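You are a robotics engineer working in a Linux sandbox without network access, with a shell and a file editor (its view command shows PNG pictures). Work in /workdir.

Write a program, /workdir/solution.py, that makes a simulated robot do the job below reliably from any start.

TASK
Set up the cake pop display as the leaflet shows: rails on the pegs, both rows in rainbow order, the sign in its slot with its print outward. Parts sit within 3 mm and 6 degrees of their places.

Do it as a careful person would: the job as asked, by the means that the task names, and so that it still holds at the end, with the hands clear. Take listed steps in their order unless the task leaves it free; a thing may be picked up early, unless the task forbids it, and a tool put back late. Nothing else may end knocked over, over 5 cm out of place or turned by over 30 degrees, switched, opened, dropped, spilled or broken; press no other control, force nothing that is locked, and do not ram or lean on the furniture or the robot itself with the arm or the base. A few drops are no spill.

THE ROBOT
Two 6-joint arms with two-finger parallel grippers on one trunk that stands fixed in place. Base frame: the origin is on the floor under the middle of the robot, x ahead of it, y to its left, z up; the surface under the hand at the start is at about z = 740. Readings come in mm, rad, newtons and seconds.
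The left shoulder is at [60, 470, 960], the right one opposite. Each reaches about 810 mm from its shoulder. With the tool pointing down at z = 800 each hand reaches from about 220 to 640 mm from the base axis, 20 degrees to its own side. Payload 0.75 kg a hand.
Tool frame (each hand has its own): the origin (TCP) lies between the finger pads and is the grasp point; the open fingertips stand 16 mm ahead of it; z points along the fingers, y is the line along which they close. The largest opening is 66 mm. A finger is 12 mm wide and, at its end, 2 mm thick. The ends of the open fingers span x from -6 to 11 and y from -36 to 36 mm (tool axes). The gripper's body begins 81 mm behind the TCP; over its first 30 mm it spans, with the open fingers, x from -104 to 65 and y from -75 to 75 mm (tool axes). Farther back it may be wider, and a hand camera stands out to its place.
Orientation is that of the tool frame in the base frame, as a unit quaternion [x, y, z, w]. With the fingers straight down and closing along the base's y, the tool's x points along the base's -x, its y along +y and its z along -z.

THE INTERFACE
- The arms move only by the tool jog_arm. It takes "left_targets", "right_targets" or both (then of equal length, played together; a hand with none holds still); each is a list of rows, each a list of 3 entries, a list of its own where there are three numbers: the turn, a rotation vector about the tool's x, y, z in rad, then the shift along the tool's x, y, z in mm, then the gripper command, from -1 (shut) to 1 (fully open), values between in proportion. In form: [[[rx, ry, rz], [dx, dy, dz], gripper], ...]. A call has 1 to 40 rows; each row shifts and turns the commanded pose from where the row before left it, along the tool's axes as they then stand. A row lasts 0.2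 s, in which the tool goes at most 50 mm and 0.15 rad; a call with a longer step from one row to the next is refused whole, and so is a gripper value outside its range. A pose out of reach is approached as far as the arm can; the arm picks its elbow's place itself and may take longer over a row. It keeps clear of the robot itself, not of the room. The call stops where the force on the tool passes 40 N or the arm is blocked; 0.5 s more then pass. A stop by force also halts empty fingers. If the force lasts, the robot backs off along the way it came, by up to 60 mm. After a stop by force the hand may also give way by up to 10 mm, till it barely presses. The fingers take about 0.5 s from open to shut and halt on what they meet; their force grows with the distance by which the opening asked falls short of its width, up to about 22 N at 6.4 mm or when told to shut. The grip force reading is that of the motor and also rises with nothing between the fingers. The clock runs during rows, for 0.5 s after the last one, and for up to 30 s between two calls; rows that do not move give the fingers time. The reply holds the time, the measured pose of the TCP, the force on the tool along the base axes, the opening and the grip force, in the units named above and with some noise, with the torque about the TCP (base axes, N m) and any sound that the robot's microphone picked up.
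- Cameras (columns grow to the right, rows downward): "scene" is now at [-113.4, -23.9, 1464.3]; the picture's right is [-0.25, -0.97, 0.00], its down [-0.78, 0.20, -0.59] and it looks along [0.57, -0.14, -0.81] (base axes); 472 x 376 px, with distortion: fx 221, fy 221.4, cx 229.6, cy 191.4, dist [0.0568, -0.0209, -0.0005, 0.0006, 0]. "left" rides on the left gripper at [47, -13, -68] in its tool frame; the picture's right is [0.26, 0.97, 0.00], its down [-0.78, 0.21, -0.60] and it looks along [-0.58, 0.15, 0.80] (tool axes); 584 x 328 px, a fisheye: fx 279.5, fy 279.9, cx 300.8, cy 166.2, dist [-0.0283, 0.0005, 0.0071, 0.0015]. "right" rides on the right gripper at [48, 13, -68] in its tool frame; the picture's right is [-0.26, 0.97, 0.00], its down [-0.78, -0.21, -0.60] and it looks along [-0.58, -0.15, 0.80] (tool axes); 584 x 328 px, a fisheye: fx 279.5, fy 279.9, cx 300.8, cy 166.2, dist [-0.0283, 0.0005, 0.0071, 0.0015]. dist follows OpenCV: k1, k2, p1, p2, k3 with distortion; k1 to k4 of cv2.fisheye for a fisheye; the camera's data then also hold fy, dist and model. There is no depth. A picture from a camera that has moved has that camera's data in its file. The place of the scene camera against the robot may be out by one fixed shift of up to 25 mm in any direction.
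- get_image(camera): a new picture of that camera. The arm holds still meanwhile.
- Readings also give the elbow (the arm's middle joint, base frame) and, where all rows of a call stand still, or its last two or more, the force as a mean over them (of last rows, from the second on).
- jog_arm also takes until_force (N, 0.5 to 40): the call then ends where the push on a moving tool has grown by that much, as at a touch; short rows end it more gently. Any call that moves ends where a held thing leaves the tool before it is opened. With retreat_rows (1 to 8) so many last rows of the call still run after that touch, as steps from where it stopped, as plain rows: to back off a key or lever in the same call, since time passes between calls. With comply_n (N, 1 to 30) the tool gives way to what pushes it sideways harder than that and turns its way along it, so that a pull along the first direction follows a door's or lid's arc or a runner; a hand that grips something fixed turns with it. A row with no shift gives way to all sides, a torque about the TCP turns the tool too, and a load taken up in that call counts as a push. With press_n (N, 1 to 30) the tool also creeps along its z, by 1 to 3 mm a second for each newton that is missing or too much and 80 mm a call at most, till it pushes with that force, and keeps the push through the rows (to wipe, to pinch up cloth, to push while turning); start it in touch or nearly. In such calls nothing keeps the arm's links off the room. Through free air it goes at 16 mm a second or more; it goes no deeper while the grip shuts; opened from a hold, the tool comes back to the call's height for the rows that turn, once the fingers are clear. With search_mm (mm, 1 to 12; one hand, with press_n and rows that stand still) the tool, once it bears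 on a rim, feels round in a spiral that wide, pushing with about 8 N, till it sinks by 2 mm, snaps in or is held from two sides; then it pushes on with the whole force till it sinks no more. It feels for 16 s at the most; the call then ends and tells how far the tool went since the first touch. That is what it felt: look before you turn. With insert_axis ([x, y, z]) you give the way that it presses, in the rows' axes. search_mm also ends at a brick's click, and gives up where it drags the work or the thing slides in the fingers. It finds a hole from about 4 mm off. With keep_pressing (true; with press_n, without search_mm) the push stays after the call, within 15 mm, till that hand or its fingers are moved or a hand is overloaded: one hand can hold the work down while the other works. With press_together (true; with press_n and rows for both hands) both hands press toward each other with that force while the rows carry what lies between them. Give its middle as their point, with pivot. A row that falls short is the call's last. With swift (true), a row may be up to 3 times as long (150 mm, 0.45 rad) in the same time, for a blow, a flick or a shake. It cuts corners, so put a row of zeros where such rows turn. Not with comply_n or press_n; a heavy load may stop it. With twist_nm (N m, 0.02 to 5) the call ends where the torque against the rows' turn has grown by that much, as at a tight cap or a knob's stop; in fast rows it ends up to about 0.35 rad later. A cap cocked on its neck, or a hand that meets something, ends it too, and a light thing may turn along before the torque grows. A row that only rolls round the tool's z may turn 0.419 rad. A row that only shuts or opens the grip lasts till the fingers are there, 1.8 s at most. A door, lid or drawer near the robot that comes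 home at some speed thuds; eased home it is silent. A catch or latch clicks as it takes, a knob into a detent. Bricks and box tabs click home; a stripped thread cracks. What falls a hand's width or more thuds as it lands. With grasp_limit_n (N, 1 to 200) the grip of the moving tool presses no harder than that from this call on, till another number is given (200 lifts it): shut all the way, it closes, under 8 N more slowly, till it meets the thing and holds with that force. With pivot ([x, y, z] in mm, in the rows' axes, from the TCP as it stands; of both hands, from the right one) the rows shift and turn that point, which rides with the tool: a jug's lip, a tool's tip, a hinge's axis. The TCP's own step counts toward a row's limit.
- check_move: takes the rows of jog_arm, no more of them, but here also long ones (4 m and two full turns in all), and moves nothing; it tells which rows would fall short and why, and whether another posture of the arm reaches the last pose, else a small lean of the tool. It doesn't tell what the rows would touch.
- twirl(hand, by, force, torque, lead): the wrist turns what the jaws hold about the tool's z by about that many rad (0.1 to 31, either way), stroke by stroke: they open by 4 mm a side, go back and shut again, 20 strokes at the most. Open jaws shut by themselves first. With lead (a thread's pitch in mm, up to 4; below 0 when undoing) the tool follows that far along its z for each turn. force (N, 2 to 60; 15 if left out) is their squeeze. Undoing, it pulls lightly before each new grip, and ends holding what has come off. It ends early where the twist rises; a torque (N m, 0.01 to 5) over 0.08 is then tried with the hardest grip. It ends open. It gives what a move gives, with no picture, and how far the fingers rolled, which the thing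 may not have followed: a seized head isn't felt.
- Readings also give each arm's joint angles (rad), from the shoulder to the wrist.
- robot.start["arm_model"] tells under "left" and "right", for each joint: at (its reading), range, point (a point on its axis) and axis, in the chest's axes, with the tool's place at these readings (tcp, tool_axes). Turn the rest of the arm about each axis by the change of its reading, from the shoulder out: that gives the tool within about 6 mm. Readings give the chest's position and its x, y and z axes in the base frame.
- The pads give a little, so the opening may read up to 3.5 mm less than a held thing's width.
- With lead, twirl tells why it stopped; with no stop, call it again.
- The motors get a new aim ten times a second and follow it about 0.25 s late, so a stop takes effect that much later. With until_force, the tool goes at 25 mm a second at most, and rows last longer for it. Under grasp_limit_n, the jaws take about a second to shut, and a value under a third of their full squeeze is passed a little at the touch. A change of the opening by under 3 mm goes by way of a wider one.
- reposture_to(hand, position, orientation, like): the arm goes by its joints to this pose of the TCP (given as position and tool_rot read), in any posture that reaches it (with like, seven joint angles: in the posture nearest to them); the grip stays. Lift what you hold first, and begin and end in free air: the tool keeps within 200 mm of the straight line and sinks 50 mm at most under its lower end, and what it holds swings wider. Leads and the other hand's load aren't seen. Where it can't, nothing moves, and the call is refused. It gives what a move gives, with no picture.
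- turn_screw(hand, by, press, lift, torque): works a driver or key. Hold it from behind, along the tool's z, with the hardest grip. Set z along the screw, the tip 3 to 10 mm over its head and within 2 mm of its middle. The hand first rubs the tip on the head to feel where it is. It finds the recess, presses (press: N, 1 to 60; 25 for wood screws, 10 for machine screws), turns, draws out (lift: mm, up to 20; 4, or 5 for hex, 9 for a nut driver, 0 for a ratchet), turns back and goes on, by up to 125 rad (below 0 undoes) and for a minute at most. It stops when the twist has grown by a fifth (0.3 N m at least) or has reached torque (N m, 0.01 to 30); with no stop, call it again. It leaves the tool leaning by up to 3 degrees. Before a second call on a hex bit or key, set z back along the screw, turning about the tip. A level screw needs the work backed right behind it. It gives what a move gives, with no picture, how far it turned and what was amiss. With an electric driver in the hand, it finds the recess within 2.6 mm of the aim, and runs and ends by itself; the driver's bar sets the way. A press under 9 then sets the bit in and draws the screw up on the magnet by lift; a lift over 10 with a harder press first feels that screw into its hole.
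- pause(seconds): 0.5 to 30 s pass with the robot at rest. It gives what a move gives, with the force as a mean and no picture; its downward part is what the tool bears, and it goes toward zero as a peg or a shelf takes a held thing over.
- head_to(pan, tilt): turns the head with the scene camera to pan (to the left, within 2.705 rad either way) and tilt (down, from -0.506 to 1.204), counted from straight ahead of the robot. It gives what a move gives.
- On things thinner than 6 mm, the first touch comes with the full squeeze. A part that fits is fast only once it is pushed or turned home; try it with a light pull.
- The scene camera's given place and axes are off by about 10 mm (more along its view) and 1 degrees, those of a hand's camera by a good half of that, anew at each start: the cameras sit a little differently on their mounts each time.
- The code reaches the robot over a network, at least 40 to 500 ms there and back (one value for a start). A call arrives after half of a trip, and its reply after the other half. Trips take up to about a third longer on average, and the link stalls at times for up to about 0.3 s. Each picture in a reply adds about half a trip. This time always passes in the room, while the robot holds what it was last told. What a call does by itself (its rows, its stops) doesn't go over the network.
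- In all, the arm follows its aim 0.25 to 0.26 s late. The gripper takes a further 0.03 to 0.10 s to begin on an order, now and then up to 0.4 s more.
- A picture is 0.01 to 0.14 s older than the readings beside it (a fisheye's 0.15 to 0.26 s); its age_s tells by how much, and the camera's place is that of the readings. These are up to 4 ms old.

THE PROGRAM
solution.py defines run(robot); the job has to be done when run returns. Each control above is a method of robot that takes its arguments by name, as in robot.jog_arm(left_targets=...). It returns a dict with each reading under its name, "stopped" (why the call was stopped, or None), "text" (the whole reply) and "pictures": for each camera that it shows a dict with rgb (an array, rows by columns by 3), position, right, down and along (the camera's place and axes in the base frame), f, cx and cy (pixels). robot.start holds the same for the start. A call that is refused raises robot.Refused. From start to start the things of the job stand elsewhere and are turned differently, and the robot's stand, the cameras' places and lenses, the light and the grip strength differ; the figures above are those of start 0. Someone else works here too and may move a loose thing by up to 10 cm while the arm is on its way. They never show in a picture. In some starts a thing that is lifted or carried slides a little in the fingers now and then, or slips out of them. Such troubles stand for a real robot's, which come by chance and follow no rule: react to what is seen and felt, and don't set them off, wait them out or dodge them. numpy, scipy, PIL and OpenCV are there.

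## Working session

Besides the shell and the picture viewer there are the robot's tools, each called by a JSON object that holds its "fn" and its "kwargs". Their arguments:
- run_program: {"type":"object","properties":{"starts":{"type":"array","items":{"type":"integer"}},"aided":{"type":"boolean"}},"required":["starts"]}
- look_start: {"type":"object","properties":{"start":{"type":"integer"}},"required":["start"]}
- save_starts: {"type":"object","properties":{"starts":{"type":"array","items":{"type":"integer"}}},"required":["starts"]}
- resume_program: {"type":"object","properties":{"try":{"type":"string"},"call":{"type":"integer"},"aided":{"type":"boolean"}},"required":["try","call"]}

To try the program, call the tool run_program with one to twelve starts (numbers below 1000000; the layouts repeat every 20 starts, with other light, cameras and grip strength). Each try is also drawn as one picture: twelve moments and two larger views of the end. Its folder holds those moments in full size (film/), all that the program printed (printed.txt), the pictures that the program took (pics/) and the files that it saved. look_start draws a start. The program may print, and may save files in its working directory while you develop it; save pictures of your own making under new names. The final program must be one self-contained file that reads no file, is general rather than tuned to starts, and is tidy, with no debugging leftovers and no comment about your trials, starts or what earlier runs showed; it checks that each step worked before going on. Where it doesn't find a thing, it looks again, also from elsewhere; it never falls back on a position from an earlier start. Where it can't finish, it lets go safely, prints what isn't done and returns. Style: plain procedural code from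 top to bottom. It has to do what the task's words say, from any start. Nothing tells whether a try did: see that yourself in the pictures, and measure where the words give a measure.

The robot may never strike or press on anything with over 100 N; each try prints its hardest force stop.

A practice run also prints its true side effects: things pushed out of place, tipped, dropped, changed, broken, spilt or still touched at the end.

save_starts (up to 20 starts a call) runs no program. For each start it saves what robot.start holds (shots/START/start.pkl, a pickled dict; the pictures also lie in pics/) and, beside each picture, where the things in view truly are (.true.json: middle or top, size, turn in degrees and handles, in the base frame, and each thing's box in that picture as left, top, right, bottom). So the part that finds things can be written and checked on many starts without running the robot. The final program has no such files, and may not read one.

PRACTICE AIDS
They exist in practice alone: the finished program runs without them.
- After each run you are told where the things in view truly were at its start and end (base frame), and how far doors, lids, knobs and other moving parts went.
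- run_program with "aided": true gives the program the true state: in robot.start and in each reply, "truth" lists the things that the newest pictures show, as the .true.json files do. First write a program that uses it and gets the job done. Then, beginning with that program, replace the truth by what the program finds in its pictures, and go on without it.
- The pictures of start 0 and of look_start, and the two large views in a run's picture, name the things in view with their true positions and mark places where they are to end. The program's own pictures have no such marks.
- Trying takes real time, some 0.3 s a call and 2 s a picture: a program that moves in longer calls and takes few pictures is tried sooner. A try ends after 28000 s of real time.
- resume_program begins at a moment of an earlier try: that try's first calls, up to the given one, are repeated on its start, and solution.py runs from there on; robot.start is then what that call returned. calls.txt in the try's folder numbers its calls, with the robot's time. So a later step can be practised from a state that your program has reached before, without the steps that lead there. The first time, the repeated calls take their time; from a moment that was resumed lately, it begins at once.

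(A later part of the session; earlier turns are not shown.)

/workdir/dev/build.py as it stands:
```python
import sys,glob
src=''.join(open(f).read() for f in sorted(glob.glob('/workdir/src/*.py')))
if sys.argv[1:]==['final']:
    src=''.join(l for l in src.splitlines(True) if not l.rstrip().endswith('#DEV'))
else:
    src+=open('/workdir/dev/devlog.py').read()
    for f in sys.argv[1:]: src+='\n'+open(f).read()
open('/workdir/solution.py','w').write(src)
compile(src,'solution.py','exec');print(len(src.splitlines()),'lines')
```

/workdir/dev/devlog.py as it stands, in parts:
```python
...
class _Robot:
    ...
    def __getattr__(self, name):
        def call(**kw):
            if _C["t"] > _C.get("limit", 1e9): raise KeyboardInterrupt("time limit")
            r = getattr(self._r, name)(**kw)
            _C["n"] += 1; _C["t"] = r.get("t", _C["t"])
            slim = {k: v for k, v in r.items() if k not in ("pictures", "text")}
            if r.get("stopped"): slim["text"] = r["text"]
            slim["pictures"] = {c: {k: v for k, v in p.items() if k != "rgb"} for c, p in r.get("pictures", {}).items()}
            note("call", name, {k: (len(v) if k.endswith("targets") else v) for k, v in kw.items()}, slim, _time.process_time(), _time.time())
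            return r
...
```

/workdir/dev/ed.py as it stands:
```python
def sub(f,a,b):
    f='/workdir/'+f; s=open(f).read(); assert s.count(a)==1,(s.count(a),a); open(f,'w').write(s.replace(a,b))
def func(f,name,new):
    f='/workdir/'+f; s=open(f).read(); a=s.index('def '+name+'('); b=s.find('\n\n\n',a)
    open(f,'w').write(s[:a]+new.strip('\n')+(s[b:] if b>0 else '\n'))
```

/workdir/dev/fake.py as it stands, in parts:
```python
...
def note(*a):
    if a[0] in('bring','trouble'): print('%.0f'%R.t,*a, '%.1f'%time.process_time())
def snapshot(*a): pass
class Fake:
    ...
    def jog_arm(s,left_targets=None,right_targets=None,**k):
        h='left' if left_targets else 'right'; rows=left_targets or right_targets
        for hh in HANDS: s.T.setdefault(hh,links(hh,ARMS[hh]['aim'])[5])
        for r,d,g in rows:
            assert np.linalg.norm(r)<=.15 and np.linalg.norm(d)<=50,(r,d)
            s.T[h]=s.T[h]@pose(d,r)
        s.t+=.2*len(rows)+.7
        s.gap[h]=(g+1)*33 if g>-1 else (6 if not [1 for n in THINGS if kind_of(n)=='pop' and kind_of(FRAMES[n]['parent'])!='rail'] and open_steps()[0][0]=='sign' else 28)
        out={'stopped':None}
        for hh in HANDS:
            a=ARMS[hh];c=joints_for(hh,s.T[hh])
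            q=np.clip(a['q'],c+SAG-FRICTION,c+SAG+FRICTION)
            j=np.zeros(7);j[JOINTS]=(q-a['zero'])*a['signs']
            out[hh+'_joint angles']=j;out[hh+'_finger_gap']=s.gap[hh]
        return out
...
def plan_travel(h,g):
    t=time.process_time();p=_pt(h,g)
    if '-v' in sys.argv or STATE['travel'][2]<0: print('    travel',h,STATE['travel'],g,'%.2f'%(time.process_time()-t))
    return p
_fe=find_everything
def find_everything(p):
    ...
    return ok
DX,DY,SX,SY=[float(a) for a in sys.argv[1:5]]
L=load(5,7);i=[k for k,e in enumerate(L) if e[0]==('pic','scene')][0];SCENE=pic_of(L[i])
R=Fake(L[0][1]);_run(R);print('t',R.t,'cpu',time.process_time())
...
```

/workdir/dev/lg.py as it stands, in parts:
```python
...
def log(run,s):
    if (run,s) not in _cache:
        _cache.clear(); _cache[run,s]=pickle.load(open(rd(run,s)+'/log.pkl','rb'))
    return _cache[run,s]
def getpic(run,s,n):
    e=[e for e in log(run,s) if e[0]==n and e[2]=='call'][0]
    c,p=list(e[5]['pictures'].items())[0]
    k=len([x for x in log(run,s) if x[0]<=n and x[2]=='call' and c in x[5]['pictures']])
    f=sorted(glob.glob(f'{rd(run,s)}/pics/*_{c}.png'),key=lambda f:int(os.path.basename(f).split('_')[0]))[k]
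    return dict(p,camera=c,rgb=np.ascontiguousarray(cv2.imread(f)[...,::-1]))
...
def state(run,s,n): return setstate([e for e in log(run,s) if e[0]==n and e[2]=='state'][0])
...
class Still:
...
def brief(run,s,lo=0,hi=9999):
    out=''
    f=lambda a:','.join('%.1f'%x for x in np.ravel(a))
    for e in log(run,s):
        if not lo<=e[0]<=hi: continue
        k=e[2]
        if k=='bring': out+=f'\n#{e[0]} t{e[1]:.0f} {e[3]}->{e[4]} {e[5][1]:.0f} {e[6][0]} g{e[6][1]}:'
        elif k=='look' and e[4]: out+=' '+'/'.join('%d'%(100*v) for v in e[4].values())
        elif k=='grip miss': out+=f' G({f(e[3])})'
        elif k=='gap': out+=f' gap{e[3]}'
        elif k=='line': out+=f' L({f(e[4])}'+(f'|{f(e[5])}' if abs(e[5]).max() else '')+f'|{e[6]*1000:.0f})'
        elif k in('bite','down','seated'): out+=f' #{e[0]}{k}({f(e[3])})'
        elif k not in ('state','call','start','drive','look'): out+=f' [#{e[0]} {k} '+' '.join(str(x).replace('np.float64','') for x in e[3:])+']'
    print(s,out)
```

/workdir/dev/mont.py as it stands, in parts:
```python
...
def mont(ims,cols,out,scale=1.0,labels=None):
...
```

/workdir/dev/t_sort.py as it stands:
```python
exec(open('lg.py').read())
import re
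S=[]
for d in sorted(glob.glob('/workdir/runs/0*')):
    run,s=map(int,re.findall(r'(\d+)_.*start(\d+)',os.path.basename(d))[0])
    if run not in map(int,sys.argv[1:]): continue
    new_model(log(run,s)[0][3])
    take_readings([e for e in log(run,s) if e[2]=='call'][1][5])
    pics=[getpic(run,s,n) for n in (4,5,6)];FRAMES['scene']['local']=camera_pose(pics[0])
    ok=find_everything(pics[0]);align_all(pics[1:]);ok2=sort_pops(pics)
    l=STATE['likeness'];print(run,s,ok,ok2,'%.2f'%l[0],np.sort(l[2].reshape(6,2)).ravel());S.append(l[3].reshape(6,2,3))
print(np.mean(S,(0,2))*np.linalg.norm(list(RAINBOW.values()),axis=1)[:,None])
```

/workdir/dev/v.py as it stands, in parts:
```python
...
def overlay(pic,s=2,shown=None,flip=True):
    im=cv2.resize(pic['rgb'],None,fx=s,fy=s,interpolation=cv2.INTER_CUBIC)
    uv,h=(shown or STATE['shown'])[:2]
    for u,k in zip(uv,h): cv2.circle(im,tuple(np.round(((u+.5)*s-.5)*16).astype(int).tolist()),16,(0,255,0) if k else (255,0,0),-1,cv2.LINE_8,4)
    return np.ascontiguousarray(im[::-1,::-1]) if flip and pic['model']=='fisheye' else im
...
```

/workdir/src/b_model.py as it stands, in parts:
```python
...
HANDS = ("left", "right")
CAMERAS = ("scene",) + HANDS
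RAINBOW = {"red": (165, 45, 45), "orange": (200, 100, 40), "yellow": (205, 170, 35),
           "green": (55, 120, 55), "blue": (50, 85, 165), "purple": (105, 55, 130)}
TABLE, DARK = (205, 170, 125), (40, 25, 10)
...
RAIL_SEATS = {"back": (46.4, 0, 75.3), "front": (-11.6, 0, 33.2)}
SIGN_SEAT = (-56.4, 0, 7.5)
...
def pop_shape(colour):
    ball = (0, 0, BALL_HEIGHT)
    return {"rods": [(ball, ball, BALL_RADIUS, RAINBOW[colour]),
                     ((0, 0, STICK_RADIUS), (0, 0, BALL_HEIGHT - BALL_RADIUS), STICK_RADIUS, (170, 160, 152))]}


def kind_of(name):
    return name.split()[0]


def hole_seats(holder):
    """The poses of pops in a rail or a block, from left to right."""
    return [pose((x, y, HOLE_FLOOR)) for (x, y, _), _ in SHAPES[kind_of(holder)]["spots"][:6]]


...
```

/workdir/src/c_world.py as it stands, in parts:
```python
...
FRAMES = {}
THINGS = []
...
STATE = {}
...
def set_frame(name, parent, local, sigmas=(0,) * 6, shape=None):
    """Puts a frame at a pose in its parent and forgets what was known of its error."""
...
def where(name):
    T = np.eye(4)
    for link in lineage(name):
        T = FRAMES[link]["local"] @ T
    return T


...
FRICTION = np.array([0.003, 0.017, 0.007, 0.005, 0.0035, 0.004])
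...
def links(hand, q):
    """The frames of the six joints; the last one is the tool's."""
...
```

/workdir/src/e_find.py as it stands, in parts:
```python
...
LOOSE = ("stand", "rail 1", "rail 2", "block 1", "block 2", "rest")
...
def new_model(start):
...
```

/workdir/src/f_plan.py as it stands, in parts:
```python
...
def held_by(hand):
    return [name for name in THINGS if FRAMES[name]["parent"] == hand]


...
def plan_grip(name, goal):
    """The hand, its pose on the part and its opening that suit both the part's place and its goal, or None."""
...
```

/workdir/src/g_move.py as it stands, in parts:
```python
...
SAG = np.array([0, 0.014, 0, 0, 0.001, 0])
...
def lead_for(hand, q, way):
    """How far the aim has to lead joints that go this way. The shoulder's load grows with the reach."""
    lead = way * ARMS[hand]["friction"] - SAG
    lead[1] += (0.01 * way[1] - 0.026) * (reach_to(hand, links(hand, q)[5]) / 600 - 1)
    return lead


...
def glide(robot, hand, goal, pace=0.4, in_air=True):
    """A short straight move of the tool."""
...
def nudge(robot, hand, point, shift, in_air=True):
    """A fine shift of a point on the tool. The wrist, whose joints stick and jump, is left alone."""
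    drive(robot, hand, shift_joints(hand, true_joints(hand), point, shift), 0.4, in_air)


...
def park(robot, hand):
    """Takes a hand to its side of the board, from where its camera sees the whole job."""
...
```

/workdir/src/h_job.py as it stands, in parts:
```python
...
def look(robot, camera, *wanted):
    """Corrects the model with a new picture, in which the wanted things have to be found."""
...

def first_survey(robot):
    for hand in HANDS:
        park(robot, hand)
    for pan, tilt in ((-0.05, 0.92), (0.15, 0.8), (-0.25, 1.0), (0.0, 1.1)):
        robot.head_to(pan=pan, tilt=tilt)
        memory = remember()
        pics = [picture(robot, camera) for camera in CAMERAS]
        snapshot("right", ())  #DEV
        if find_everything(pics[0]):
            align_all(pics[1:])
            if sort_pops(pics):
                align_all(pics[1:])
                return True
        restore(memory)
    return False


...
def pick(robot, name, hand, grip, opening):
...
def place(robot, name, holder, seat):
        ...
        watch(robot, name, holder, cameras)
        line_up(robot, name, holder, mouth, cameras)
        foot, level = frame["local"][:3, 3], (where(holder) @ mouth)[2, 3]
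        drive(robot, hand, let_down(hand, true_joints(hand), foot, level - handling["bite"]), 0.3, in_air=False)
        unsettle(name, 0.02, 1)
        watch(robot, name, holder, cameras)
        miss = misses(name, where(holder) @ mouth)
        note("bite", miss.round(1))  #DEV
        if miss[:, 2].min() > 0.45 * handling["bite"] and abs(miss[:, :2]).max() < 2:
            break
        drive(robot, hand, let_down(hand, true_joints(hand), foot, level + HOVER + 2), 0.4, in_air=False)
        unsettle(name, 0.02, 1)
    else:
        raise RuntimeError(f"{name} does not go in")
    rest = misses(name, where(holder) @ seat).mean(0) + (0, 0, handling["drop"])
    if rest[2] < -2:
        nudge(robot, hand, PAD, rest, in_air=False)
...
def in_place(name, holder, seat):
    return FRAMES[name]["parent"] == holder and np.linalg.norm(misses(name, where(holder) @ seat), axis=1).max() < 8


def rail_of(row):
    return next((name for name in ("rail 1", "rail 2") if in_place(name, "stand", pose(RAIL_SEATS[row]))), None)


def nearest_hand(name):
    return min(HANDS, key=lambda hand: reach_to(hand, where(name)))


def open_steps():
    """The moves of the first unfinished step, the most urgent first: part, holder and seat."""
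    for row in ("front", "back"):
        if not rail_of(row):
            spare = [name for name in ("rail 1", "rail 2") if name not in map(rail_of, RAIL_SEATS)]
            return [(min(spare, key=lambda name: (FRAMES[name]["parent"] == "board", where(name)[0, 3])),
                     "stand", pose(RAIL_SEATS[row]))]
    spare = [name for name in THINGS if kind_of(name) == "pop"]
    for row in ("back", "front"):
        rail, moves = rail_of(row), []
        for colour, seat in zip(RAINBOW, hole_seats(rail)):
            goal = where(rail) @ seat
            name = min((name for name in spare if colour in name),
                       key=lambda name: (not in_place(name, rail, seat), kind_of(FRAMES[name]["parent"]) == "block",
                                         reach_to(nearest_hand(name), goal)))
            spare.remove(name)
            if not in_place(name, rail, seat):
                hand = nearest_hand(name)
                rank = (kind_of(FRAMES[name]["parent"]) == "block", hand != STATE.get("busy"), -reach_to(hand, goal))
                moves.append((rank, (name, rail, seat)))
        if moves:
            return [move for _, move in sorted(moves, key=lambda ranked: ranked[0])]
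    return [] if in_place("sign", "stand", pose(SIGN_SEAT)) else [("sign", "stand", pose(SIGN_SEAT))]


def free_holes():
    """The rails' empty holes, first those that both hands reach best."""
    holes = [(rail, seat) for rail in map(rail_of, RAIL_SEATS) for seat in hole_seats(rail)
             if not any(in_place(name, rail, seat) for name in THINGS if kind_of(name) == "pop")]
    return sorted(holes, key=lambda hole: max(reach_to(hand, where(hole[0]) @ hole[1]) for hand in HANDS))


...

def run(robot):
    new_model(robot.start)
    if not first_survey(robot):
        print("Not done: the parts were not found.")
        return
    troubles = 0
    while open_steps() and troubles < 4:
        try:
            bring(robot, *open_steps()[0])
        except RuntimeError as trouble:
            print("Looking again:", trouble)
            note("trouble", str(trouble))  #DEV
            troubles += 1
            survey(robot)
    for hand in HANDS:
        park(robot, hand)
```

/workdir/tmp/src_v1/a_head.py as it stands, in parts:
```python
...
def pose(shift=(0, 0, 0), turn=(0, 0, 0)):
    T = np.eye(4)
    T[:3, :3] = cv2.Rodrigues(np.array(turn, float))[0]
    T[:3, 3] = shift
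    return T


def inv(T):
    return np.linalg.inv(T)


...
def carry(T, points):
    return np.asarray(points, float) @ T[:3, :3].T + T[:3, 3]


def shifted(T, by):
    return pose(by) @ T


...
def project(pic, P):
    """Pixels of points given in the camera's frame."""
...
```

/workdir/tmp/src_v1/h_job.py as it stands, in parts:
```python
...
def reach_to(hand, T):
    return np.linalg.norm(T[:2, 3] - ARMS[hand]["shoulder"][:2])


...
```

```bash
cd /workdir/dev; python - <<'E'
exec(open('ed.py').read())
sub('src/b_model.py','''{"red": (165, 45, 45), "orange": (200, 100, 40), "yellow": (205, 170, 35),
           "green": (55, 120, 55), "blue": (50, 85, 165), "purple": (105, 55, 130)}''','''{"red": (155, 63, 60), "orange": (188, 108, 64), "yellow": (200, 167, 60),
           "green": (67, 109, 63), "blue": (75, 96, 148), "purple": (107, 70, 121)}''')
func('src/h_job.py','open_steps','''
def open_moves():
    """The moves that are left of the first unfinished step, the most urgent first: part, holder and seat."""
    for row in ("front", "back"):
        if not rail_of(row):
            spare = [name for name in ("rail 1", "rail 2") if name not in map(rail_of, RAIL_SEATS)]
            spare.sort(key=lambda name: (FRAMES[name]["parent"] == "board", where(name)[0, 3]))
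            return [(name, "stand", pose(RAIL_SEATS[row])) for name in spare]
    spare = [name for name in THINGS if kind_of(name) == "pop"]
    for row in ("back", "front"):
        rail, moves = rail_of(row), []
        for colour, seat in zip(RAINBOW, hole_seats(rail)):
            goal = where(rail) @ seat
            name = min((name for name in spare if colour in name),
                       key=lambda name: (not in_place(name, rail, seat), kind_of(FRAMES[name]["parent"]) == "block",
                                         reach_to(nearest_hand(name), goal)))
            spare.remove(name)
            if not in_place(name, rail, seat):
                hand = nearest_hand(name)
                rank = (kind_of(FRAMES[name]["parent"]) == "block", hand != STATE.get("busy"), -reach_to(hand, goal))
                moves.append((rank, (name, rail, seat)))
        if moves:
            return [move for _, move in sorted(moves, key=lambda ranked: ranked[0])]
    return [] if in_place("sign", "stand", pose(SIGN_SEAT)) else [("sign", "stand", pose(SIGN_SEAT))]
''')
func('src/h_job.py','bring','''
def next_move(robot):
    """Takes a part to its seat, or a pop that no one hand gets there to a hole half way."""
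    moves = open_moves()
    for name, holder, seat in moves:
        if FRAMES[name]["parent"] in HANDS:
            place(robot, name, holder, seat)
            return
    for name, *goal in moves:
        for holder, seat in [goal] + (free_holes() if kind_of(name) == "pop" else []):
            plan = plan_grip(name, where(holder) @ seat)
            if plan:
                STATE["busy"] = plan[0]
                note("bring", name, holder, seat[:3, 3], STATE["plan"])  #DEV
                pick(robot, name, *plan)
                place(robot, name, holder, seat)
                return
    raise RuntimeError(f"no hand can bring {moves[0][0]} to its place")


def back_off(robot):
    """Lifts what the hands hold straight out of whatever it is in."""
    for hand in HANDS:
        for name in held_by(hand):
            nudge(robot, hand, FRAMES[name]["local"][:3, 3], (0, 0, 12), in_air=False)
            glide(robot, hand, shifted(where(hand), (0, 0, 20)), in_air=False)
''')
func('src/h_job.py','run','''
def run(robot):
    new_model(robot.start)
    if not first_survey(robot):
        print("Not done: the parts were not found.")
        return
    for attempt in range(7):
        try:
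            if attempt:
                back_off(robot)
                survey(robot)
            while open_moves():
                next_move(robot)
            survey(robot)
            if not open_moves():
                return
        except RuntimeError as trouble:
            print("Looking again:", trouble)
            note("trouble", str(trouble))  #DEV
''')
sub('dev/fake.py','open_steps','open_moves')
sub('dev/fake.py',"q=np.clip(a['q'],c+SAG-FRICTION,c+SAG+FRICTION)","a['friction']=FRICTION;q=np.clip(a['q'],c-lead_for(hh,c,np.ones(6)),c-lead_for(hh,c,-np.ones(6)));out[hh+'_position']=links(hh,q)[5][:3,3]")
s=open('fake.py').read()
a=s.index('_fe=find');b=s.index('DX,DY,SX')
s=s[:a]+'''def first_survey(robot):
    for h in HANDS: park(robot,h)
    THINGS[:]=['board',*LOOSE,'sign']
    set_frame('board',None,pose((421+DX,-30+DY,748),(0,0,-DY/450)))
    for n,p in zip(LOOSE,((68+SX,SY),(-58,0),(-126+RX,RY),(47,260),(47,-260),(-110,-272))): set_frame(n,'board',pose((*p,0)))
    set_frame('sign','rest',pose((0,0,6)))
    holes=[(b,s) for b in('block 1','block 2') for s in hole_seats(b)]
    for k,i in enumerate([3,6,2,7,5,10,4,9,1,8,0,11]):
        c=list(RAINBOW)[k//2];THINGS.append(f'pop {c} {k%2+1}');set_frame(THINGS[-1],*holes[(i+6)%12],shape=pop_shape(c))
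    return True
def survey(robot):
    for h in HANDS: park(robot,h)
RX,RY=eval(os.environ.get('R','0,0'))
'''+s[b:]
s=s.replace("if a[0] in('bring','trouble'): print('%.0f'%R.t,*a, '%.1f'%time.process_time())","if a[0]=='bring': print(a[1].replace('pop ','')[:3]+a[1][-1],a[4][0][0]+'%d/%d/%.0f'%(a[4][1],a[4][3],a[4][4]),end=' | ')").replace("print('    travel',h,STATE['travel'],g,'%.2f'%(time.process_time()-t))","print('T',STATE['travel'],end=' ')")
open('fake.py','w').write(s)
E
python t_sort.py 7; (for a in "0 0 0 0" "7 -23 0 0" "7 -23 25 0" "0 0 45 0" "0 0 -30 40" "7 -23 0 -40"; do (echo "$a: $(python fake.py $a 2>&1 | uniq | tail -5)") & done; wait); R=33,89 python fake.py 0 0 0 0 | cut -c1-100; nproc
```

```text
7 1 True True 0.11 [ 3  6  2  7  5 10  4  9  1  8  0 11]
7 10 True True 0.07 [ 3  6  2  7  5 10  4  9  1  8  0 11]
7 2 True True 0.07 [ 3  6  2  7  5 10  4  9  1  8  0 11]
7 3 True True 0.14 [ 3  6  2  7  5 10  4  9  1  8  0 11]
7 5 True True 0.07 [ 3  6  2  7  5 10  4  9  1  8  0 11]
7 7 True True 0.06 [ 3  6  2  7  5 10  4  9  1  8  0 11]
[[149.93  69.45  65.01]
 [183.33 111.09  71.24]
 [198.36 166.52  65.95]
 [ 69.14 106.55  64.68]
 [ 80.94  98.02 143.35]
 [106.61  74.68 118.36]]
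7 -23 0 -40: rai2 r0/54/1 | T (0, 0, -3) rai1 r5/54/2 | ora1 r8/52/1 | yel1 r4/52/1 | gre1 r3/52/0 | blu1 r1/52/0 | pur1 r1/52/0 | red2 l6/52/0 | pur2 l5/52/0 | pur2 r4/52/0 | Looking again: pop purple 2 does not go in
Looking again: pop purple 2 does not go in
t 537.3000000000025 cpu 9.472118897
7 -23 25 0: rai2 r4/54/1 | rai1 r9/54/2 | yel1 r7/52/1 | gre1 r6/52/0 | blu1 r3/52/0 | pur1 r3/52/0 | ora2 l8/52/1 | red2 l6/52/0 | pur2 l3/52/0 | pur2 r6/52/0 | red1 r7/52/1 | ora1 r5/52/0 | blu2 l6/52/1 | blu2 r3/52/0 | gre2 l8/52/1 | yel2 l6/52/1 | sign r3/34/14 | t 486.70000000000175 cpu 11.906232527
0 0 -30 40: rai2 l2/54/1 | rai1 l18/37/6 | yel2 l3/52/0 | ora2 l4/52/0 | red2 l2/52/0 | gre1 r6/52/0 | blu1 r3/52/0 | pur1 r1/52/0 | red1 r7/52/2 | ora1 r7/52/1 | yel1 r3/52/0 | pur2 l7/52/1 | blu2 l6/52/0 | gre2 l4/52/0 | sign r3/34/14 | t 430.50000000000125 cpu 12.135681499
7 -23 0 0: rai2 r2/54/1 | rai1 r7/54/2 | yel1 r5/52/1 | gre1 r5/52/0 | blu1 r3/52/0 | pur1 r1/52/0 | ora2 l6/52/1 | red2 l4/52/0 | pur2 l3/52/0 | pur2 r5/52/0 | red1 r7/52/1 | ora1 r5/52/0 | blu2 l6/52/0 | blu2 r3/52/0 | gre2 l8/52/1 | yel2 l6/52/0 | sign r3/34/14 | t 479.70000000000175 cpu 12.29784156
0 0 0 0: rai2 r3/54/1 | rai1 r7/54/2 | yel1 r7/52/1 | gre1 r5/52/0 | blu1 r3/52/0 | pur1 r1/52/0 | ora2 l6/52/0 | red2 l4/52/0 | pur2 l3/52/0 | pur2 r4/52/0 | red1 r7/52/1 | ora1 r5/52/0 | blu2 l8/52/2 | gre2 l6/52/1 | yel2 l4/52/0 | sign r3/34/14 | t 457.0000000000013 cpu 12.317309844
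0 0 45 0: rai2 r5/54/2 | rai1 r22/54/4 | yel1 r7/52/2 | gre1 r7/52/1 | blu1 r5/52/0 | pur1 r3/52/0 | ora2 l8/52/1 | red2 l6/52/0 | pur2 l5/52/1 | pur2 r5/52/0 | red1 r5/52/0 | red1 l6/52/1 | blu2 l6/52/1 | blu2 r5/52/0 | ora1 r7/52/1 | gre2 l8/52/1 | yel2 l6/52/1 | sign r3/34/14 | t 510.60000000000207 cpu 12.289838534
rai2 r15/54/6 | rai1 r7/54/2 | yel1 r7/52/1 | gre1 r5/52/0 | blu1 r3/52/0 | pur1 r1/52/0 | ora2 l6/5
2
```

```bash
cd /workdir/dev; python - <<'E'
exec(open('ed.py').read())
sub('src/h_job.py','abs(miss[:, :2]).max() < 2:','abs(miss[:, :2]).max() < 2.4:')
sub('dev/lg.py',"g{e[6][1]}:","g{e[6][1]}/{e[6][3]}:")
sub('dev/devlog.py','_C.get("limit", 1e9)','_C.get("limit", 1000)')
E
python build.py
```

```text
1351 lines
```

{"fn": "run_program", "kwargs": {"starts": [1,4,7,12], "aided": true}}

```text
start 1: the program ran to its end; ended at 376 s after 315 calls; force stops 0; side effects: none; picture: runs/010_start1/film.png
truly, at the start (base frame, mm): stepped display stand middle [489.0, -30.0, 794.0], turned -90.0 degrees; wooden rail middle [363.0, -30.0, 761.0], turned -90.0 degrees; wooden rail middle [295.0, -30.0, 761.0], turned -90.0 degrees; red cake pop middle [408.0, 201.0, 806.0], turned -90.0 degrees; orange cake pop middle [408.0, 263.0, 806.0], turned -90.0 degrees; yellow cake pop middle [528.0, 202.0, 806.0], turned -90.0 degrees; green cake pop middle [468.0, 261.0, 806.0], turned -90.0 degrees; blue cake pop middle [468.0, 201.0, 806.0], turned -90.0 degrees; purple cake pop middle [528.0, 261.0, 806.0], turned -90.0 degrees; red cake pop middle [468.0, -261.0, 805.0], turned -90.0 degrees; orange cake pop middle [468.0, -321.0, 805.0], turned -90.0 degrees; yellow cake pop middle [528.0, -261.0, 805.0], turned -90.0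 degrees; green cake pop middle [528.0, -320.0, 805.0], turned -90.0 degrees; blue cake pop middle [408.0, -261.0, 805.0], turned -90.0 degrees; purple cake pop middle [408.0, -321.0, 805.0], turned -90.0 degrees; name sign middle [311.0, -302.0, 774.0], turned -90.0 degrees
truly, at the end (base frame, mm): stepped display stand middle [489.0, -30.0, 795.0], turned -90.0 degrees; wooden rail middle [534.0, -30.0, 837.0], turned -90.0 degrees; wooden rail middle [477.0, -30.0, 795.0], turned -90.0 degrees; red cake pop middle [536.0, 82.0, 881.0], turned -113.0 degrees; orange cake pop middle [536.0, 37.0, 881.0], turned -126.0 degrees; yellow cake pop middle [528.0, 202.0, 806.0], turned -91.0 degrees; green cake pop middle [469.0, 261.0, 806.0], turned -90.0 degrees; blue cake pop middle [468.0, 201.0, 806.0], turned -91.0 degrees; purple cake pop middle [359.0, -117.0, 757.0], turned 150.0 degrees; red cake pop middle [469.0, -259.0, 805.0], turned -91.0 degrees; orange cake pop middle [469.0, -319.0, 805.0], turned -91.0 degrees; yellow cake pop middle [533.0, -5.0, 881.0], turned 3.0 degrees; green cake pop middle [536.0, -51.0, 881.0], turned 3.0 degrees; blue cake pop middle [601.0, -23.0, 749.0], turned -17.0 degrees; purple cake pop middle [537.0, -143.0, 881.0], turned -68.0 degrees; name sign middle [311.0, -302.0, 774.0], turned -90.0 degrees
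Looking again: pop blue 1 not seen where expected
Looking again: pop blue 1 not seen where expected
Looking again: pop blue 1 not seen where expected
Looking again: pop orange 1 not seen where expected
Looking again: pop orange 1 not seen where expected
Looking again: pop orange 1 not seen where expected
Looking again: pop purple 2 not seen where expected
t 375.9 calls 315 cpu 38

start 4: the program ran to its end; ended at 977 s after 903 calls; force stops 0; side effects: pops sign is still touched; picture: runs/010_start4/film.png
truly, at the start (base frame, mm): stepped display stand middle [494.0, -52.0, 794.0], turned -88.0 degrees; wooden rail middle [368.0, -56.0, 760.0], turned -88.0 degrees; wooden rail middle [300.0, -59.0, 760.0], turned -88.0 degrees; red cake pop middle [402.0, 178.0, 805.0], turned -88.0 degrees; orange cake pop middle [400.0, 238.0, 805.0], turned -88.0 degrees; yellow cake pop middle [522.0, 182.0, 805.0], turned -88.0 degrees; green cake pop middle [460.0, 240.0, 805.0], turned -88.0 degrees; blue cake pop middle [462.0, 180.0, 805.0], turned -88.0 degrees; purple cake pop middle [520.0, 242.0, 805.0], turned -88.0 degrees; red cake pop middle [477.0, -284.0, 805.0], turned -88.0 degrees; orange cake pop middle [479.0, -344.0, 805.0], turned -88.0 degrees; yellow cake pop middle [537.0, -282.0, 805.0], turned -88.0 degrees; green cake pop middle [539.0, -342.0, 805.0], turned -88.0 degrees; blue cake pop middle [417.0, -286.0, 805.0], turned -88.0 degrees; purple cake pop middle [419.0, -345.0, 805.0], turned -88.0 degrees; name sign middle [325.0, -330.0, 774.0], turned -88.0 degrees
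truly, at the end (base frame, mm): stepped display stand middle [494.0, -52.0, 794.0], turned -88.0 degrees; wooden rail middle [539.0, -50.0, 836.0], turned -88.0 degrees; wooden rail middle [482.0, -52.0, 794.0], turned -88.0 degrees; red cake pop middle [537.0, 63.0, 880.0], turned -128.0 degrees; orange cake pop middle [539.0, 17.0, 880.0], turned -141.0 degrees; yellow cake pop middle [483.0, -31.0, 838.0], turned -128.0 degrees; green cake pop middle [485.0, -72.0, 838.0], turned -155.0 degrees; blue cake pop middle [486.0, -119.0, 838.0], turned -139.0 degrees; purple cake pop middle [487.0, -165.0, 838.0], turned -123.0 degrees; red cake pop middle [480.0, 65.0, 838.0], turned -39.0 degrees; orange cake pop middle [481.0, 19.0, 838.0], turned -48.0 degrees; yellow cake pop middle [536.0, -25.0, 880.0], turned -9.0 degrees; green cake pop middle [542.0, -71.0, 880.0], turned 24.0 degrees; name sign middle [439.0, -52.0, 794.0], turned -88.0 degrees; pink backdrop board middle [426.0, -54.0, 744.0], turned -88.0 degrees; cake pop block middle [462.0, 209.0, 762.0], turned -88.0 degrees
Looking again: rail 1 not seen where expected
Looking again: pop blue 1 not seen where expected
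Looking again: sign does not go in
Looking again: sign does not go in
Looking again: sign does not go in
Looking again: sign does not go in
Looking again: sign does not go in
t 977.3 calls 903 cpu 87

start 7: the program ran to its end; ended at 274 s after 244 calls; force stops 0; side effects: none; picture: runs/010_start7/film.png
truly, at the start (base frame, mm): stepped display stand middle [489.0, -30.0, 794.0], turned -90.0 degrees; wooden rail middle [363.0, -30.0, 761.0], turned -90.0 degrees; wooden rail middle [295.0, -30.0, 761.0], turned -90.0 degrees; red cake pop middle [408.0, 201.0, 806.0], turned -90.0 degrees; orange cake pop middle [408.0, 263.0, 806.0], turned -90.0 degrees; yellow cake pop middle [528.0, 202.0, 806.0], turned -90.0 degrees; green cake pop middle [468.0, 261.0, 806.0], turned -90.0 degrees; blue cake pop middle [468.0, 201.0, 806.0], turned -90.0 degrees; purple cake pop middle [528.0, 261.0, 806.0], turned -90.0 degrees; red cake pop middle [468.0, -261.0, 805.0], turned -90.0 degrees; orange cake pop middle [468.0, -321.0, 805.0], turned -90.0 degrees; yellow cake pop middle [528.0, -261.0, 805.0], turned -90.0 degrees; green cake pop middle [528.0, -320.0, 805.0], turned -90.0 degrees; blue cake pop middle [408.0, -261.0, 805.0], turned -90.0 degrees; purple cake pop middle [408.0, -321.0, 805.0], turned -90.0 degrees; name sign middle [311.0, -302.0, 774.0], turned -90.0 degrees
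truly, at the end (base frame, mm): stepped display stand middle [489.0, -30.0, 794.0], turned -90.0 degrees; wooden rail middle [535.0, -30.0, 837.0], turned -90.0 degrees; wooden rail middle [477.0, -30.0, 795.0], turned -90.0 degrees; red cake pop middle [408.0, 204.0, 806.0], turned -90.0 degrees; orange cake pop middle [537.0, 40.0, 881.0], turned -118.0 degrees; yellow cake pop middle [527.0, 204.0, 806.0], turned -91.0 degrees; green cake pop middle [468.0, 260.0, 806.0], turned -90.0 degrees; blue cake pop middle [468.0, 200.0, 806.0], turned -90.0 degrees; purple cake pop middle [528.0, 260.0, 806.0], turned -90.0 degrees; red cake pop middle [469.0, -259.0, 805.0], turned -90.0 degrees; orange cake pop middle [469.0, -319.0, 805.0], turned -90.0 degrees; yellow cake pop middle [533.0, -5.0, 881.0], turned 2.0 degrees; green cake pop middle [537.0, -51.0, 881.0], turned 2.0 degrees; blue cake pop middle [538.0, -97.0, 880.0], turned -67.0 degrees; purple cake pop middle [538.0, -143.0, 880.0], turned -60.0 degrees; name sign middle [311.0, -302.0, 774.0], turned -90.0 degrees
Looking again: pop red 1 not seen where expected
Looking again: pop red 1 not seen where expected
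Looking again: pop red 1 not seen where expected
Looking again: pop red 1 not seen where expected
Looking again: pop red 1 not seen where expected
Looking again: pop red 1 not seen where expected
Looking again: pop red 1 not seen where expected
t 274.1 calls 244 cpu 30

start 12: the program ran to its end; ended at 492 s after 424 calls; force stops 0; side effects: none; picture: runs/010_start12/film.png
truly, at the start (base frame, mm): stepped display stand middle [489.0, -30.0, 794.0], turned -90.0 degrees; wooden rail middle [363.0, -30.0, 761.0], turned -90.0 degrees; wooden rail middle [295.0, -30.0, 761.0], turned -90.0 degrees; red cake pop middle [408.0, 201.0, 806.0], turned -90.0 degrees; orange cake pop middle [408.0, 262.0, 806.0], turned -90.0 degrees; yellow cake pop middle [528.0, 202.0, 806.0], turned -90.0 degrees; green cake pop middle [468.0, 260.0, 806.0], turned -90.0 degrees; blue cake pop middle [468.0, 200.0, 806.0], turned -90.0 degrees; purple cake pop middle [528.0, 260.0, 806.0], turned -90.0 degrees; red cake pop middle [468.0, -261.0, 805.0], turned -90.0 degrees; orange cake pop middle [468.0, -321.0, 805.0], turned -90.0 degrees; yellow cake pop middle [528.0, -261.0, 805.0], turned -90.0 degrees; green cake pop middle [528.0, -321.0, 805.0], turned -90.0 degrees; blue cake pop middle [408.0, -261.0, 805.0], turned -90.0 degrees; purple cake pop middle [408.0, -321.0, 805.0], turned -90.0 degrees; name sign middle [311.0, -302.0, 774.0], turned -90.0 degrees
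truly, at the end (base frame, mm): stepped display stand middle [489.0, -30.0, 795.0], turned -90.0 degrees; wooden rail middle [535.0, -30.0, 837.0], turned -90.0 degrees; wooden rail middle [477.0, -30.0, 795.0], turned -90.0 degrees; red cake pop middle [537.0, 82.0, 881.0], turned -121.0 degrees; orange cake pop middle [537.0, 36.0, 881.0], turned -120.0 degrees; yellow cake pop middle [529.0, 205.0, 806.0], turned -92.0 degrees; green cake pop middle [477.0, -55.0, 839.0], turned -156.0 degrees; blue cake pop middle [478.0, -99.0, 839.0], turned -140.0 degrees; purple cake pop middle [478.0, -143.0, 839.0], turned -43.0 degrees; red cake pop middle [476.0, 87.0, 839.0], turned -29.0 degrees; orange cake pop middle [478.0, 41.0, 839.0], turned -29.0 degrees; yellow cake pop middle [533.0, -6.0, 881.0], turned 2.0 degrees; green cake pop middle [537.0, -51.0, 881.0], turned 14.0 degrees; blue cake pop middle [537.0, -97.0, 881.0], turned -67.0 degrees; purple cake pop middle [537.0, -143.0, 881.0], turned -52.0 degrees; name sign middle [311.0, -302.0, 774.0], turned -90.0 degrees
Looking again: pop green 2 not seen where expected
Looking again: pop blue 1 not seen where expected
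Looking again: pop purple 2 not seen where expected
Looking again: pop purple 2 not seen where expected
Looking again: pop yellow 2 not seen where expected
Looking again: pop yellow 2 not seen where expected
Looking again: pop yellow 2 not seen where expected
t 491.7 calls 424 cpu 47
```

```bash
cd /workdir/dev; cat >> lg.py <<'E'
def short(run,s,lo=0,hi=9999):
    out='';n={'G':0,'L':0}
    f=lambda a:','.join('%.1f'%x for x in np.ravel(a))
    for e in log(run,s):
        if not lo<=e[0]<=hi: continue
        k=e[2]
        if k=='bring': out+=f'\n#{e[0]} t{e[1]:.0f} {e[3]} {e[6][0][0]}{e[6][1]}:'
        elif k=='look' and e[4]: out+=' %d'%(100*min(e[4].values()))
        elif k=='drive': out+='.'
        elif k=='gap': out+=f' gap{e[3]}'
        elif k in('bite','seated'): out+=f' #{e[0]}{k[0]}({f(e[3])})'
        elif k=='missing': out+=f' M#{e[0]}'
        elif k=='trouble': out+=f' [#{e[0]} {e[3]}]'
        elif k=='survey': out+=f' S{e[3]}'
    print(s,out)
def truths(run,s):
    for e in log(run,s):
        if e[2]=='call' and e[3]=='get_image' or e[2]=='call' and 'truth' in e[5]:
            t=e[5].get('truth') or []
            yield e[0],(t['things'] if isinstance(t,dict) else t)
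E
python -c "
exec(open('lg.py').read())
for s in (1,7,12): short(10,s)
short(10,4,0,520)
"
```

```text
1 ..
#6 t7 rail 2 r3:. 89.. 86 gap27.4... 47. 64. 56. 57 #26b(0.3,0.6,7.8,1.1,0.6,5.2).. 75 #31s(0.1,-0.1,-0.4,0.3,-0.1,-0.6)
#31 t35 rail 1 r7:.. 81.. 50 gap27.7... 76. 69. 65. 64. 61 #55b(-0.5,0.2,5.7,-0.4,0.2,6.0).. 89 #60s(-0.1,-0.1,-0.5,-0.0,-0.1,-0.8)
#60 t64 pop yellow 2 r5:.. 70.. 74 gap27.7.. 73. 83.... 81. 80 #79b(0.8,0.7,2.7). 82... 84. 84. 85. 75 #91b(0.4,0.7,5.5).. 83 #96s(0.1,0.0,-0.2)
#96 t108 pop green 2 r5:. 86.. 88 gap28.4.. 46. 68. 74.. 69. 72 #114b(0.6,1.0,7.4).. 84 #119s(0.0,-0.1,0.3)
#119 t137 pop blue 1 r3:. 70.. 76 gap27.4.. M#128 40 [#128 pop blue 1 not seen where expected]... S[]. M#136 44 [#136 pop blue 1 not seen where expected]... S[]. M#144 49. M#146 47.. 54. 50 #151b(-0.5,0.1,3.6).. M#156 7 [#156 pop blue 1 not seen where expected]. S[]
#160 t186 pop purple 1 r1:. 84.. 70 gap28.4.. M#169 47. M#171 56. M#173 55... M#177 85.. 69. 64 #182b(0.1,-0.1,4.2).. 57 #187s(-0.1,-0.1,-0.8)
#187 t220 pop orange 1 l6:.. M#190 41 [#190 pop orange 1 not seen where expected]. S[]
#194 t229 pop orange 1 l6:. M#196 41 [#196 pop orange 1 not seen where expected]. S[]
#200 t236 pop orange 1 l6:. M#202 45.. M#205 66 gap28.4.. M#209 44 [#209 pop orange 1 not seen where expected]... S[]. 48. 61...... 66. 66 #228b(0.5,-0.1,6.0).. 72 #233s(0.1,0.1,-0.8)
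#233 t277 pop red 1 l4:. 61... 70 gap27.4.. M#243 50. M#245 64...... 70. 69. 68 #256b(0.4,-0.2,5.7).. 77 #261s(0.1,0.2,-0.5)
#261 t309 pop purple 2 l3:. 68... 52 gap28.1.. 61. 48.. 55. 50 #278b(-2.5,-0.7,1.7). 59... 57. 57 #286b(1.3,-0.9,8.2).. 79 #291s(0.2,0.1,-1.6)
#291 t346 pop purple 2 r3:.. 79.. 75 gap27.7.. M#301 46. 56.. 54. 51. 50 #310b(0.7,1.5,6.1).. M#315 11 [#315 pop purple 2 not seen where expected]
7 ..
#6 t6 rail 2 r3:. 77.. 83 gap27.8... 68. 61... 56. 56 #28b(0.4,0.6,9.7,1.3,0.7,8.1).. 74 #33s(0.2,-0.4,-0.3,0.6,-0.4,-0.5)
#33 t34 rail 1 r7:.. 65.. 82 gap27.8... 74. 67.. 59. 61 #55b(-0.3,0.9,4.4,0.2,0.9,4.4).. 84 #60s(-0.2,-0.1,-0.6,0.1,-0.1,-0.8)
#60 t62 pop yellow 1 r5:.. 71.. 73 gap28.1.. 80. 84. 83.. 83... 82. 73 #83b(0.1,0.3,6.7).. 82 #88s(0.0,-0.0,-0.3)
#88 t96 pop green 1 r5:. 81.. 88 gap28.1.. 56. 82..... 81. 78.. 80. 61 #112b(0.2,0.0,5.9).. 87 #117s(0.1,-0.2,0.2)
#117 t129 pop blue 2 r3:. 75.. 73 gap27.8.. 52. 79.. 77. 72 #133b(-0.3,-0.4,3.6).. 87 #138s(0.1,-0.2,-0.9)
#138 t152 pop purple 2 r1:. 70.. 86 gap28.5.. 66. 83. 82. 71 #153b(0.2,-0.5,4.6).. 80 #158s(0.0,-0.2,-1.2)
#158 t173 pop orange 2 l6:.. M#161 65.. 66 gap28.1.. 73. 80..... 71. 69 #178b(1.2,-1.4,9.9).. 83 #183s(0.1,0.1,-1.3)
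#183 t201 pop red 1 l4:. 49... M#189 39 [#189 pop red 1 not seen where expected]. S[]
#193 t212 pop red 1 l4:. 53.. M#198 39 [#198 pop red 1 not seen where expected]. S[]
#202 t223 pop red 1 l4:. 47... M#208 39 [#208 pop red 1 not seen where expected]. S[]
#212 t235 pop red 1 l4:. 46.. M#217 43 [#217 pop red 1 not seen where expected]. S[]
#221 t246 pop red 1 l4:. 48.. M#226 41 [#226 pop red 1 not seen where expected]. S[]
#230 t257 pop red 1 l4:. 48.. M#235 41 [#235 pop red 1 not seen where expected]. S[]
#239 t268 pop red 1 l4:. 47.. M#244 42 [#244 pop red 1 not seen where expected]
12 ..
#6 t6 rail 2 r3:. 80.. 77 gap27.3... 62. 64. 51. 61 #26b(0.8,0.9,7.0,1.2,0.9,5.3).. 75 #31s(0.2,-0.4,-0.3,0.3,-0.4,-0.5)
#31 t33 rail 1 r7:.. 78.. 56 gap27.5... 78. 67... 59. 63 #54b(0.5,0.5,3.3,-0.2,0.5,3.9).. 93 #59s(-0.4,0.5,0.1,-0.1,0.5,-0.5)
#59 t63 pop yellow 1 r5:.. 66... 84 gap28.1.. 81. 78... 77. 82 #78b(0.5,0.9,6.8).. 79 #83s(0.0,-0.1,-0.2)
#83 t95 pop green 2 r5:. 76.. 82 gap28.4.. M#92 42 [#92 pop green 2 not seen where expected]... S[]. 49. 75.... 73. 49 #109b(0.9,1.0,6.1).. 79 #114s(0.0,-0.1,-0.2)
#114 t133 pop blue 1 r3:. 69.. 70 gap27.8.. M#123 44 [#123 pop blue 1 not seen where expected]... S[]. M#131 48. 67..... 69. 74 #141b(1.3,0.6,7.2).. 84 #146s(0.0,-0.3,-0.7)
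#146 t169 pop purple 2 r1:. 81.. 78 gap28.1.. M#155 42 [#155 pop purple 2 not seen where expected]... S[]. M#163 42 [#163 pop purple 2 not seen where expected]... S[]. 54. 76.. 79. 73 #178b(0.9,0.7,9.2).. 81 #183s(0.0,-0.1,-1.1)
#183 t212 pop orange 2 l6:.. M#186 62.. 78 gap28.4.. 73. 78. 82. 62 #199b(0.0,0.2,5.1).. 78 #204s(0.1,0.2,-1.6)
#204 t239 pop red 2 l4:. 82.. 77 gap27.8.. 71. 75.... 53. 67. 77. 75. 75. 63 #230b(0.7,-0.2,7.3).. 77 #235s(0.1,0.2,-0.8)
#235 t269 pop purple 1 l3:. M#237 51... M#241 47. M#243 53 gap28.1.. 74. 69....... 74.. 75. 72 #262b(-0.5,-0.5,5.3).. 72 #267s(-0.0,0.0,-0.2)
#267 t307 pop purple 1 r4:.. 69.. 63 gap28.1.. 53. 64. 77. 84.... 79.. 76. 72 #293b(0.9,0.6,6.3).. 70 #298s(-0.0,-0.0,-0.0)
#298 t341 pop red 1 r7:. 74.. 59 gap28.1.. 74. 85.. 85..... 79. 69 #320b(0.5,0.8,6.0).. 75 #325s(0.2,-0.1,0.7)
#325 t372 pop orange 1 r5:. 72.. 86 gap28.1.. 75. 79... 82. 65 #342b(0.8,1.7,6.1).. 83 #347s(0.0,-0.0,-0.5)
#347 t400 pop blue 2 l8:.. 76.. 74 gap28.1.. 67. 75.. 76.. 71. 66. 71. 48 #371b(0.4,-1.4,8.6).. 84 #376s(-0.0,-0.0,0.4)
#376 t433 pop green 1 l6:. 63.. 72. 70 gap27.5.. 46. 80.... 65. 73 #396b(0.6,-0.9,7.0).. 83 #401s(0.2,0.2,-0.2)
#401 t463 pop yellow 2 l6:. 46.. M#406 39 [#406 pop yellow 2 not seen where expected]. S[]
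#410 t473 pop yellow 2 l4:. 49.. M#415 35 [#415 pop yellow 2 not seen where expected]. S[]
#419 t485 pop yellow 2 l4:. 48.. M#424 44 [#424 pop yellow 2 not seen where expected]
4 ..
#6 t7 rail 2 r2:. 76.. 83 gap27.3... 51. 68... 62. 61 #28b(0.3,0.9,5.4,0.9,0.9,3.3).. 75 #33s(0.0,-0.0,-0.3,0.3,-0.0,-0.5)
#33 t39 rail 1 r7:.. M#36 4 [#36 rail 1 not seen where expected]. S['rail 1']
#40 t50 rail 1 r7:. 76.. M#45 47 gap27.6... 70. 73... 65. 66 #62b(0.3,0.6,7.8,0.4,0.6,7.3).. 93 #67s(-0.1,-0.2,-0.7,-0.1,-0.2,-0.8)
#67 t82 pop yellow 2 r5:.. 74.. 80. 80 gap28.2.. 68. 83. 81. 46 #85b(0.5,0.9,6.6).. 82 #90s(0.0,-0.0,-0.5)
#90 t114 pop green 1 r3:. 86.. 88 gap27.9.. 61. 59.. 64.. 60. 67 #109b(-0.0,-2.5,-0.9). 76...... 71. 72 #120b(0.8,1.7,9.6).. 80 #125s(-0.0,-0.0,-0.9)
#125 t156 pop blue 1 r3:. 72... 73 gap27.6.. M#135 45 [#135 pop blue 1 not seen where expected]... S[]. 53. 76... 77. 74 #151b(1.2,1.3,5.9).. 85 #156s(0.0,-0.2,-1.2)
#156 t195 pop purple 2 r1:. 79.. 78 gap28.5.. M#165 45. M#167 79. 84. 79 #171b(0.9,0.6,5.3).. 84 #176s(-0.0,-0.1,-1.7)
#176 t222 pop orange 2 l6:.. 63.. 62 gap28.2.. 72. 73. 73. 63 #192b(-0.2,1.2,5.6).. 81 #197s(0.2,0.2,-1.6)
#197 t250 pop red 2 l4:. 67.. 67 gap28.2.. 71. 76. 69. 70 #212b(0.4,-0.2,6.6).. 76 #217s(0.0,0.1,-0.1)
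#217 t275 pop purple 1 l3:. 63... 50 gap27.9.. 70. 79. 69. 78 #233b(2.8,-1.8,8.8). 74... 70. 81 #241b(1.4,-0.9,7.1).. 77 #246s(0.0,0.0,-1.7)
#246 t311 pop purple 1 r5:.. M#249 73.. 78 gap27.9.. 64. 68. 70. 64 #262b(1.9,0.5,7.3).. 60 #267s(-0.0,0.1,-1.6)
#267 t341 pop red 1 r7:. 71.. 76 gap27.9.. 74. 75. 69. 68 #282b(-1.2,-0.1,-0.0). 73.. 71. 69 #289b(-0.3,0.0,0.1). 70. 73. 66 #295b(-0.4,0.0,0.0). 71.... 71. 76 #304b(-0.1,-1.2,1.0). 68.... 67. 64 #313b(-0.6,-1.0,1.1). 75.. 76. 73 #320b(0.2,-0.5,1.2). 82. 54 #324b(0.6,1.0,5.5).. 75 #329s(0.1,-0.1,0.1)
#329 t406 pop orange 1 r5:. 67.. 86 gap27.9.. 87. 61. 77.... 75. 72 #349b(0.7,0.5,4.8).. 73 #354s(0.0,-0.1,-0.5)
#354 t438 pop blue 2 l6:.. 56.. 48 gap28.2.. 63. 72. 81. 55 #370b(1.7,-2.7,8.2). 79. 70 #374b(1.6,-2.3,8.7).. 82 #379s(-0.0,0.1,-0.0)
#379 t470 pop blue 2 r7:.. 55.. M#385 55 gap27.9.. 70. 69. 69. 66 #395b(1.5,0.0,6.1).. 65 #400s(-0.0,-0.1,-0.7)
#400 t500 pop green 2 l8:.. 71.. 68 gap28.2.. 56. 78.. 77. 66 #417b(0.6,-0.4,7.2).. 72 #422s(-0.0,0.1,-0.1)
#422 t530 pop yellow 1 l6:. 64.. 76 gap28.2.. 57. 60..... 64.. 65. 54 #444b(1.4,-1.6,8.0).. 80 #449s(0.1,0.1,0.0)
#449 t564 sign r3:.. 69.. 61 gap4.8... 75. 60...... 61. 60 #475b(-3.1,-2.3,-6.4,-6.0,-2.5,-6.5). 59........ 59. 57 #491b(-3.8,-3.3,-7.3,-5.1,-3.4,-6.3). 57... 62. 59 #502b(-4.4,-2.0,-7.0,-5.2,-2.1,-6.2). 56...... 59. 59....
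```

```bash
cd /workdir/dev; cat >> lg.py <<'E'
def crop(run,s,n,name=None,sc=2.4,half=(80,70),z=40,both=False):
    c,w=state(run,s,n);name=name or (w[0] if w else held_by(c)[0]);p=getpic(run,s,n)
    try: sh=look(Still(p),c,*w)
    except RuntimeError as e: print(n,e)
    uv=project(p,carry(inv(where(c+' lens'))@where(name),(0,0,z)))
    f=lambda im:np.ascontiguousarray(cv2.getRectSubPix(im,(int(2*half[0]*sc),int(2*half[1]*sc)),tuple(map(float,uv*sc)))[::-1,::-1])
    a=f(overlay(p,sc,flip=False))
    return np.hstack([a,f(cv2.resize(p['rgb'],None,fx=sc,fy=sc,interpolation=cv2.INTER_CUBIC))]) if both else a
def crops(items,cols=4,**k):
    mont([crop(*i,**k) for i in items],cols,'/workdir/tmp/m.png',1,[str(i) for i in items])
E
python -c "
exec(open('lg.py').read())
crops([(10,1,128),(10,1,146),(10,1,149),(10,1,151),(10,1,301),(10,1,308),(10,1,310),(10,1,312),(10,7,189),(10,7,198),(10,12,406),(10,4,282),(10,4,289),(10,4,304),(10,4,370),(10,12,371)])
"
```

```text
128 pop blue 1 not seen where expected
146 pop blue 1 not seen where expected
189 pop red 1 not seen where expected
198 pop red 1 not seen where expected
406 pop yellow 2 not seen where expected
```

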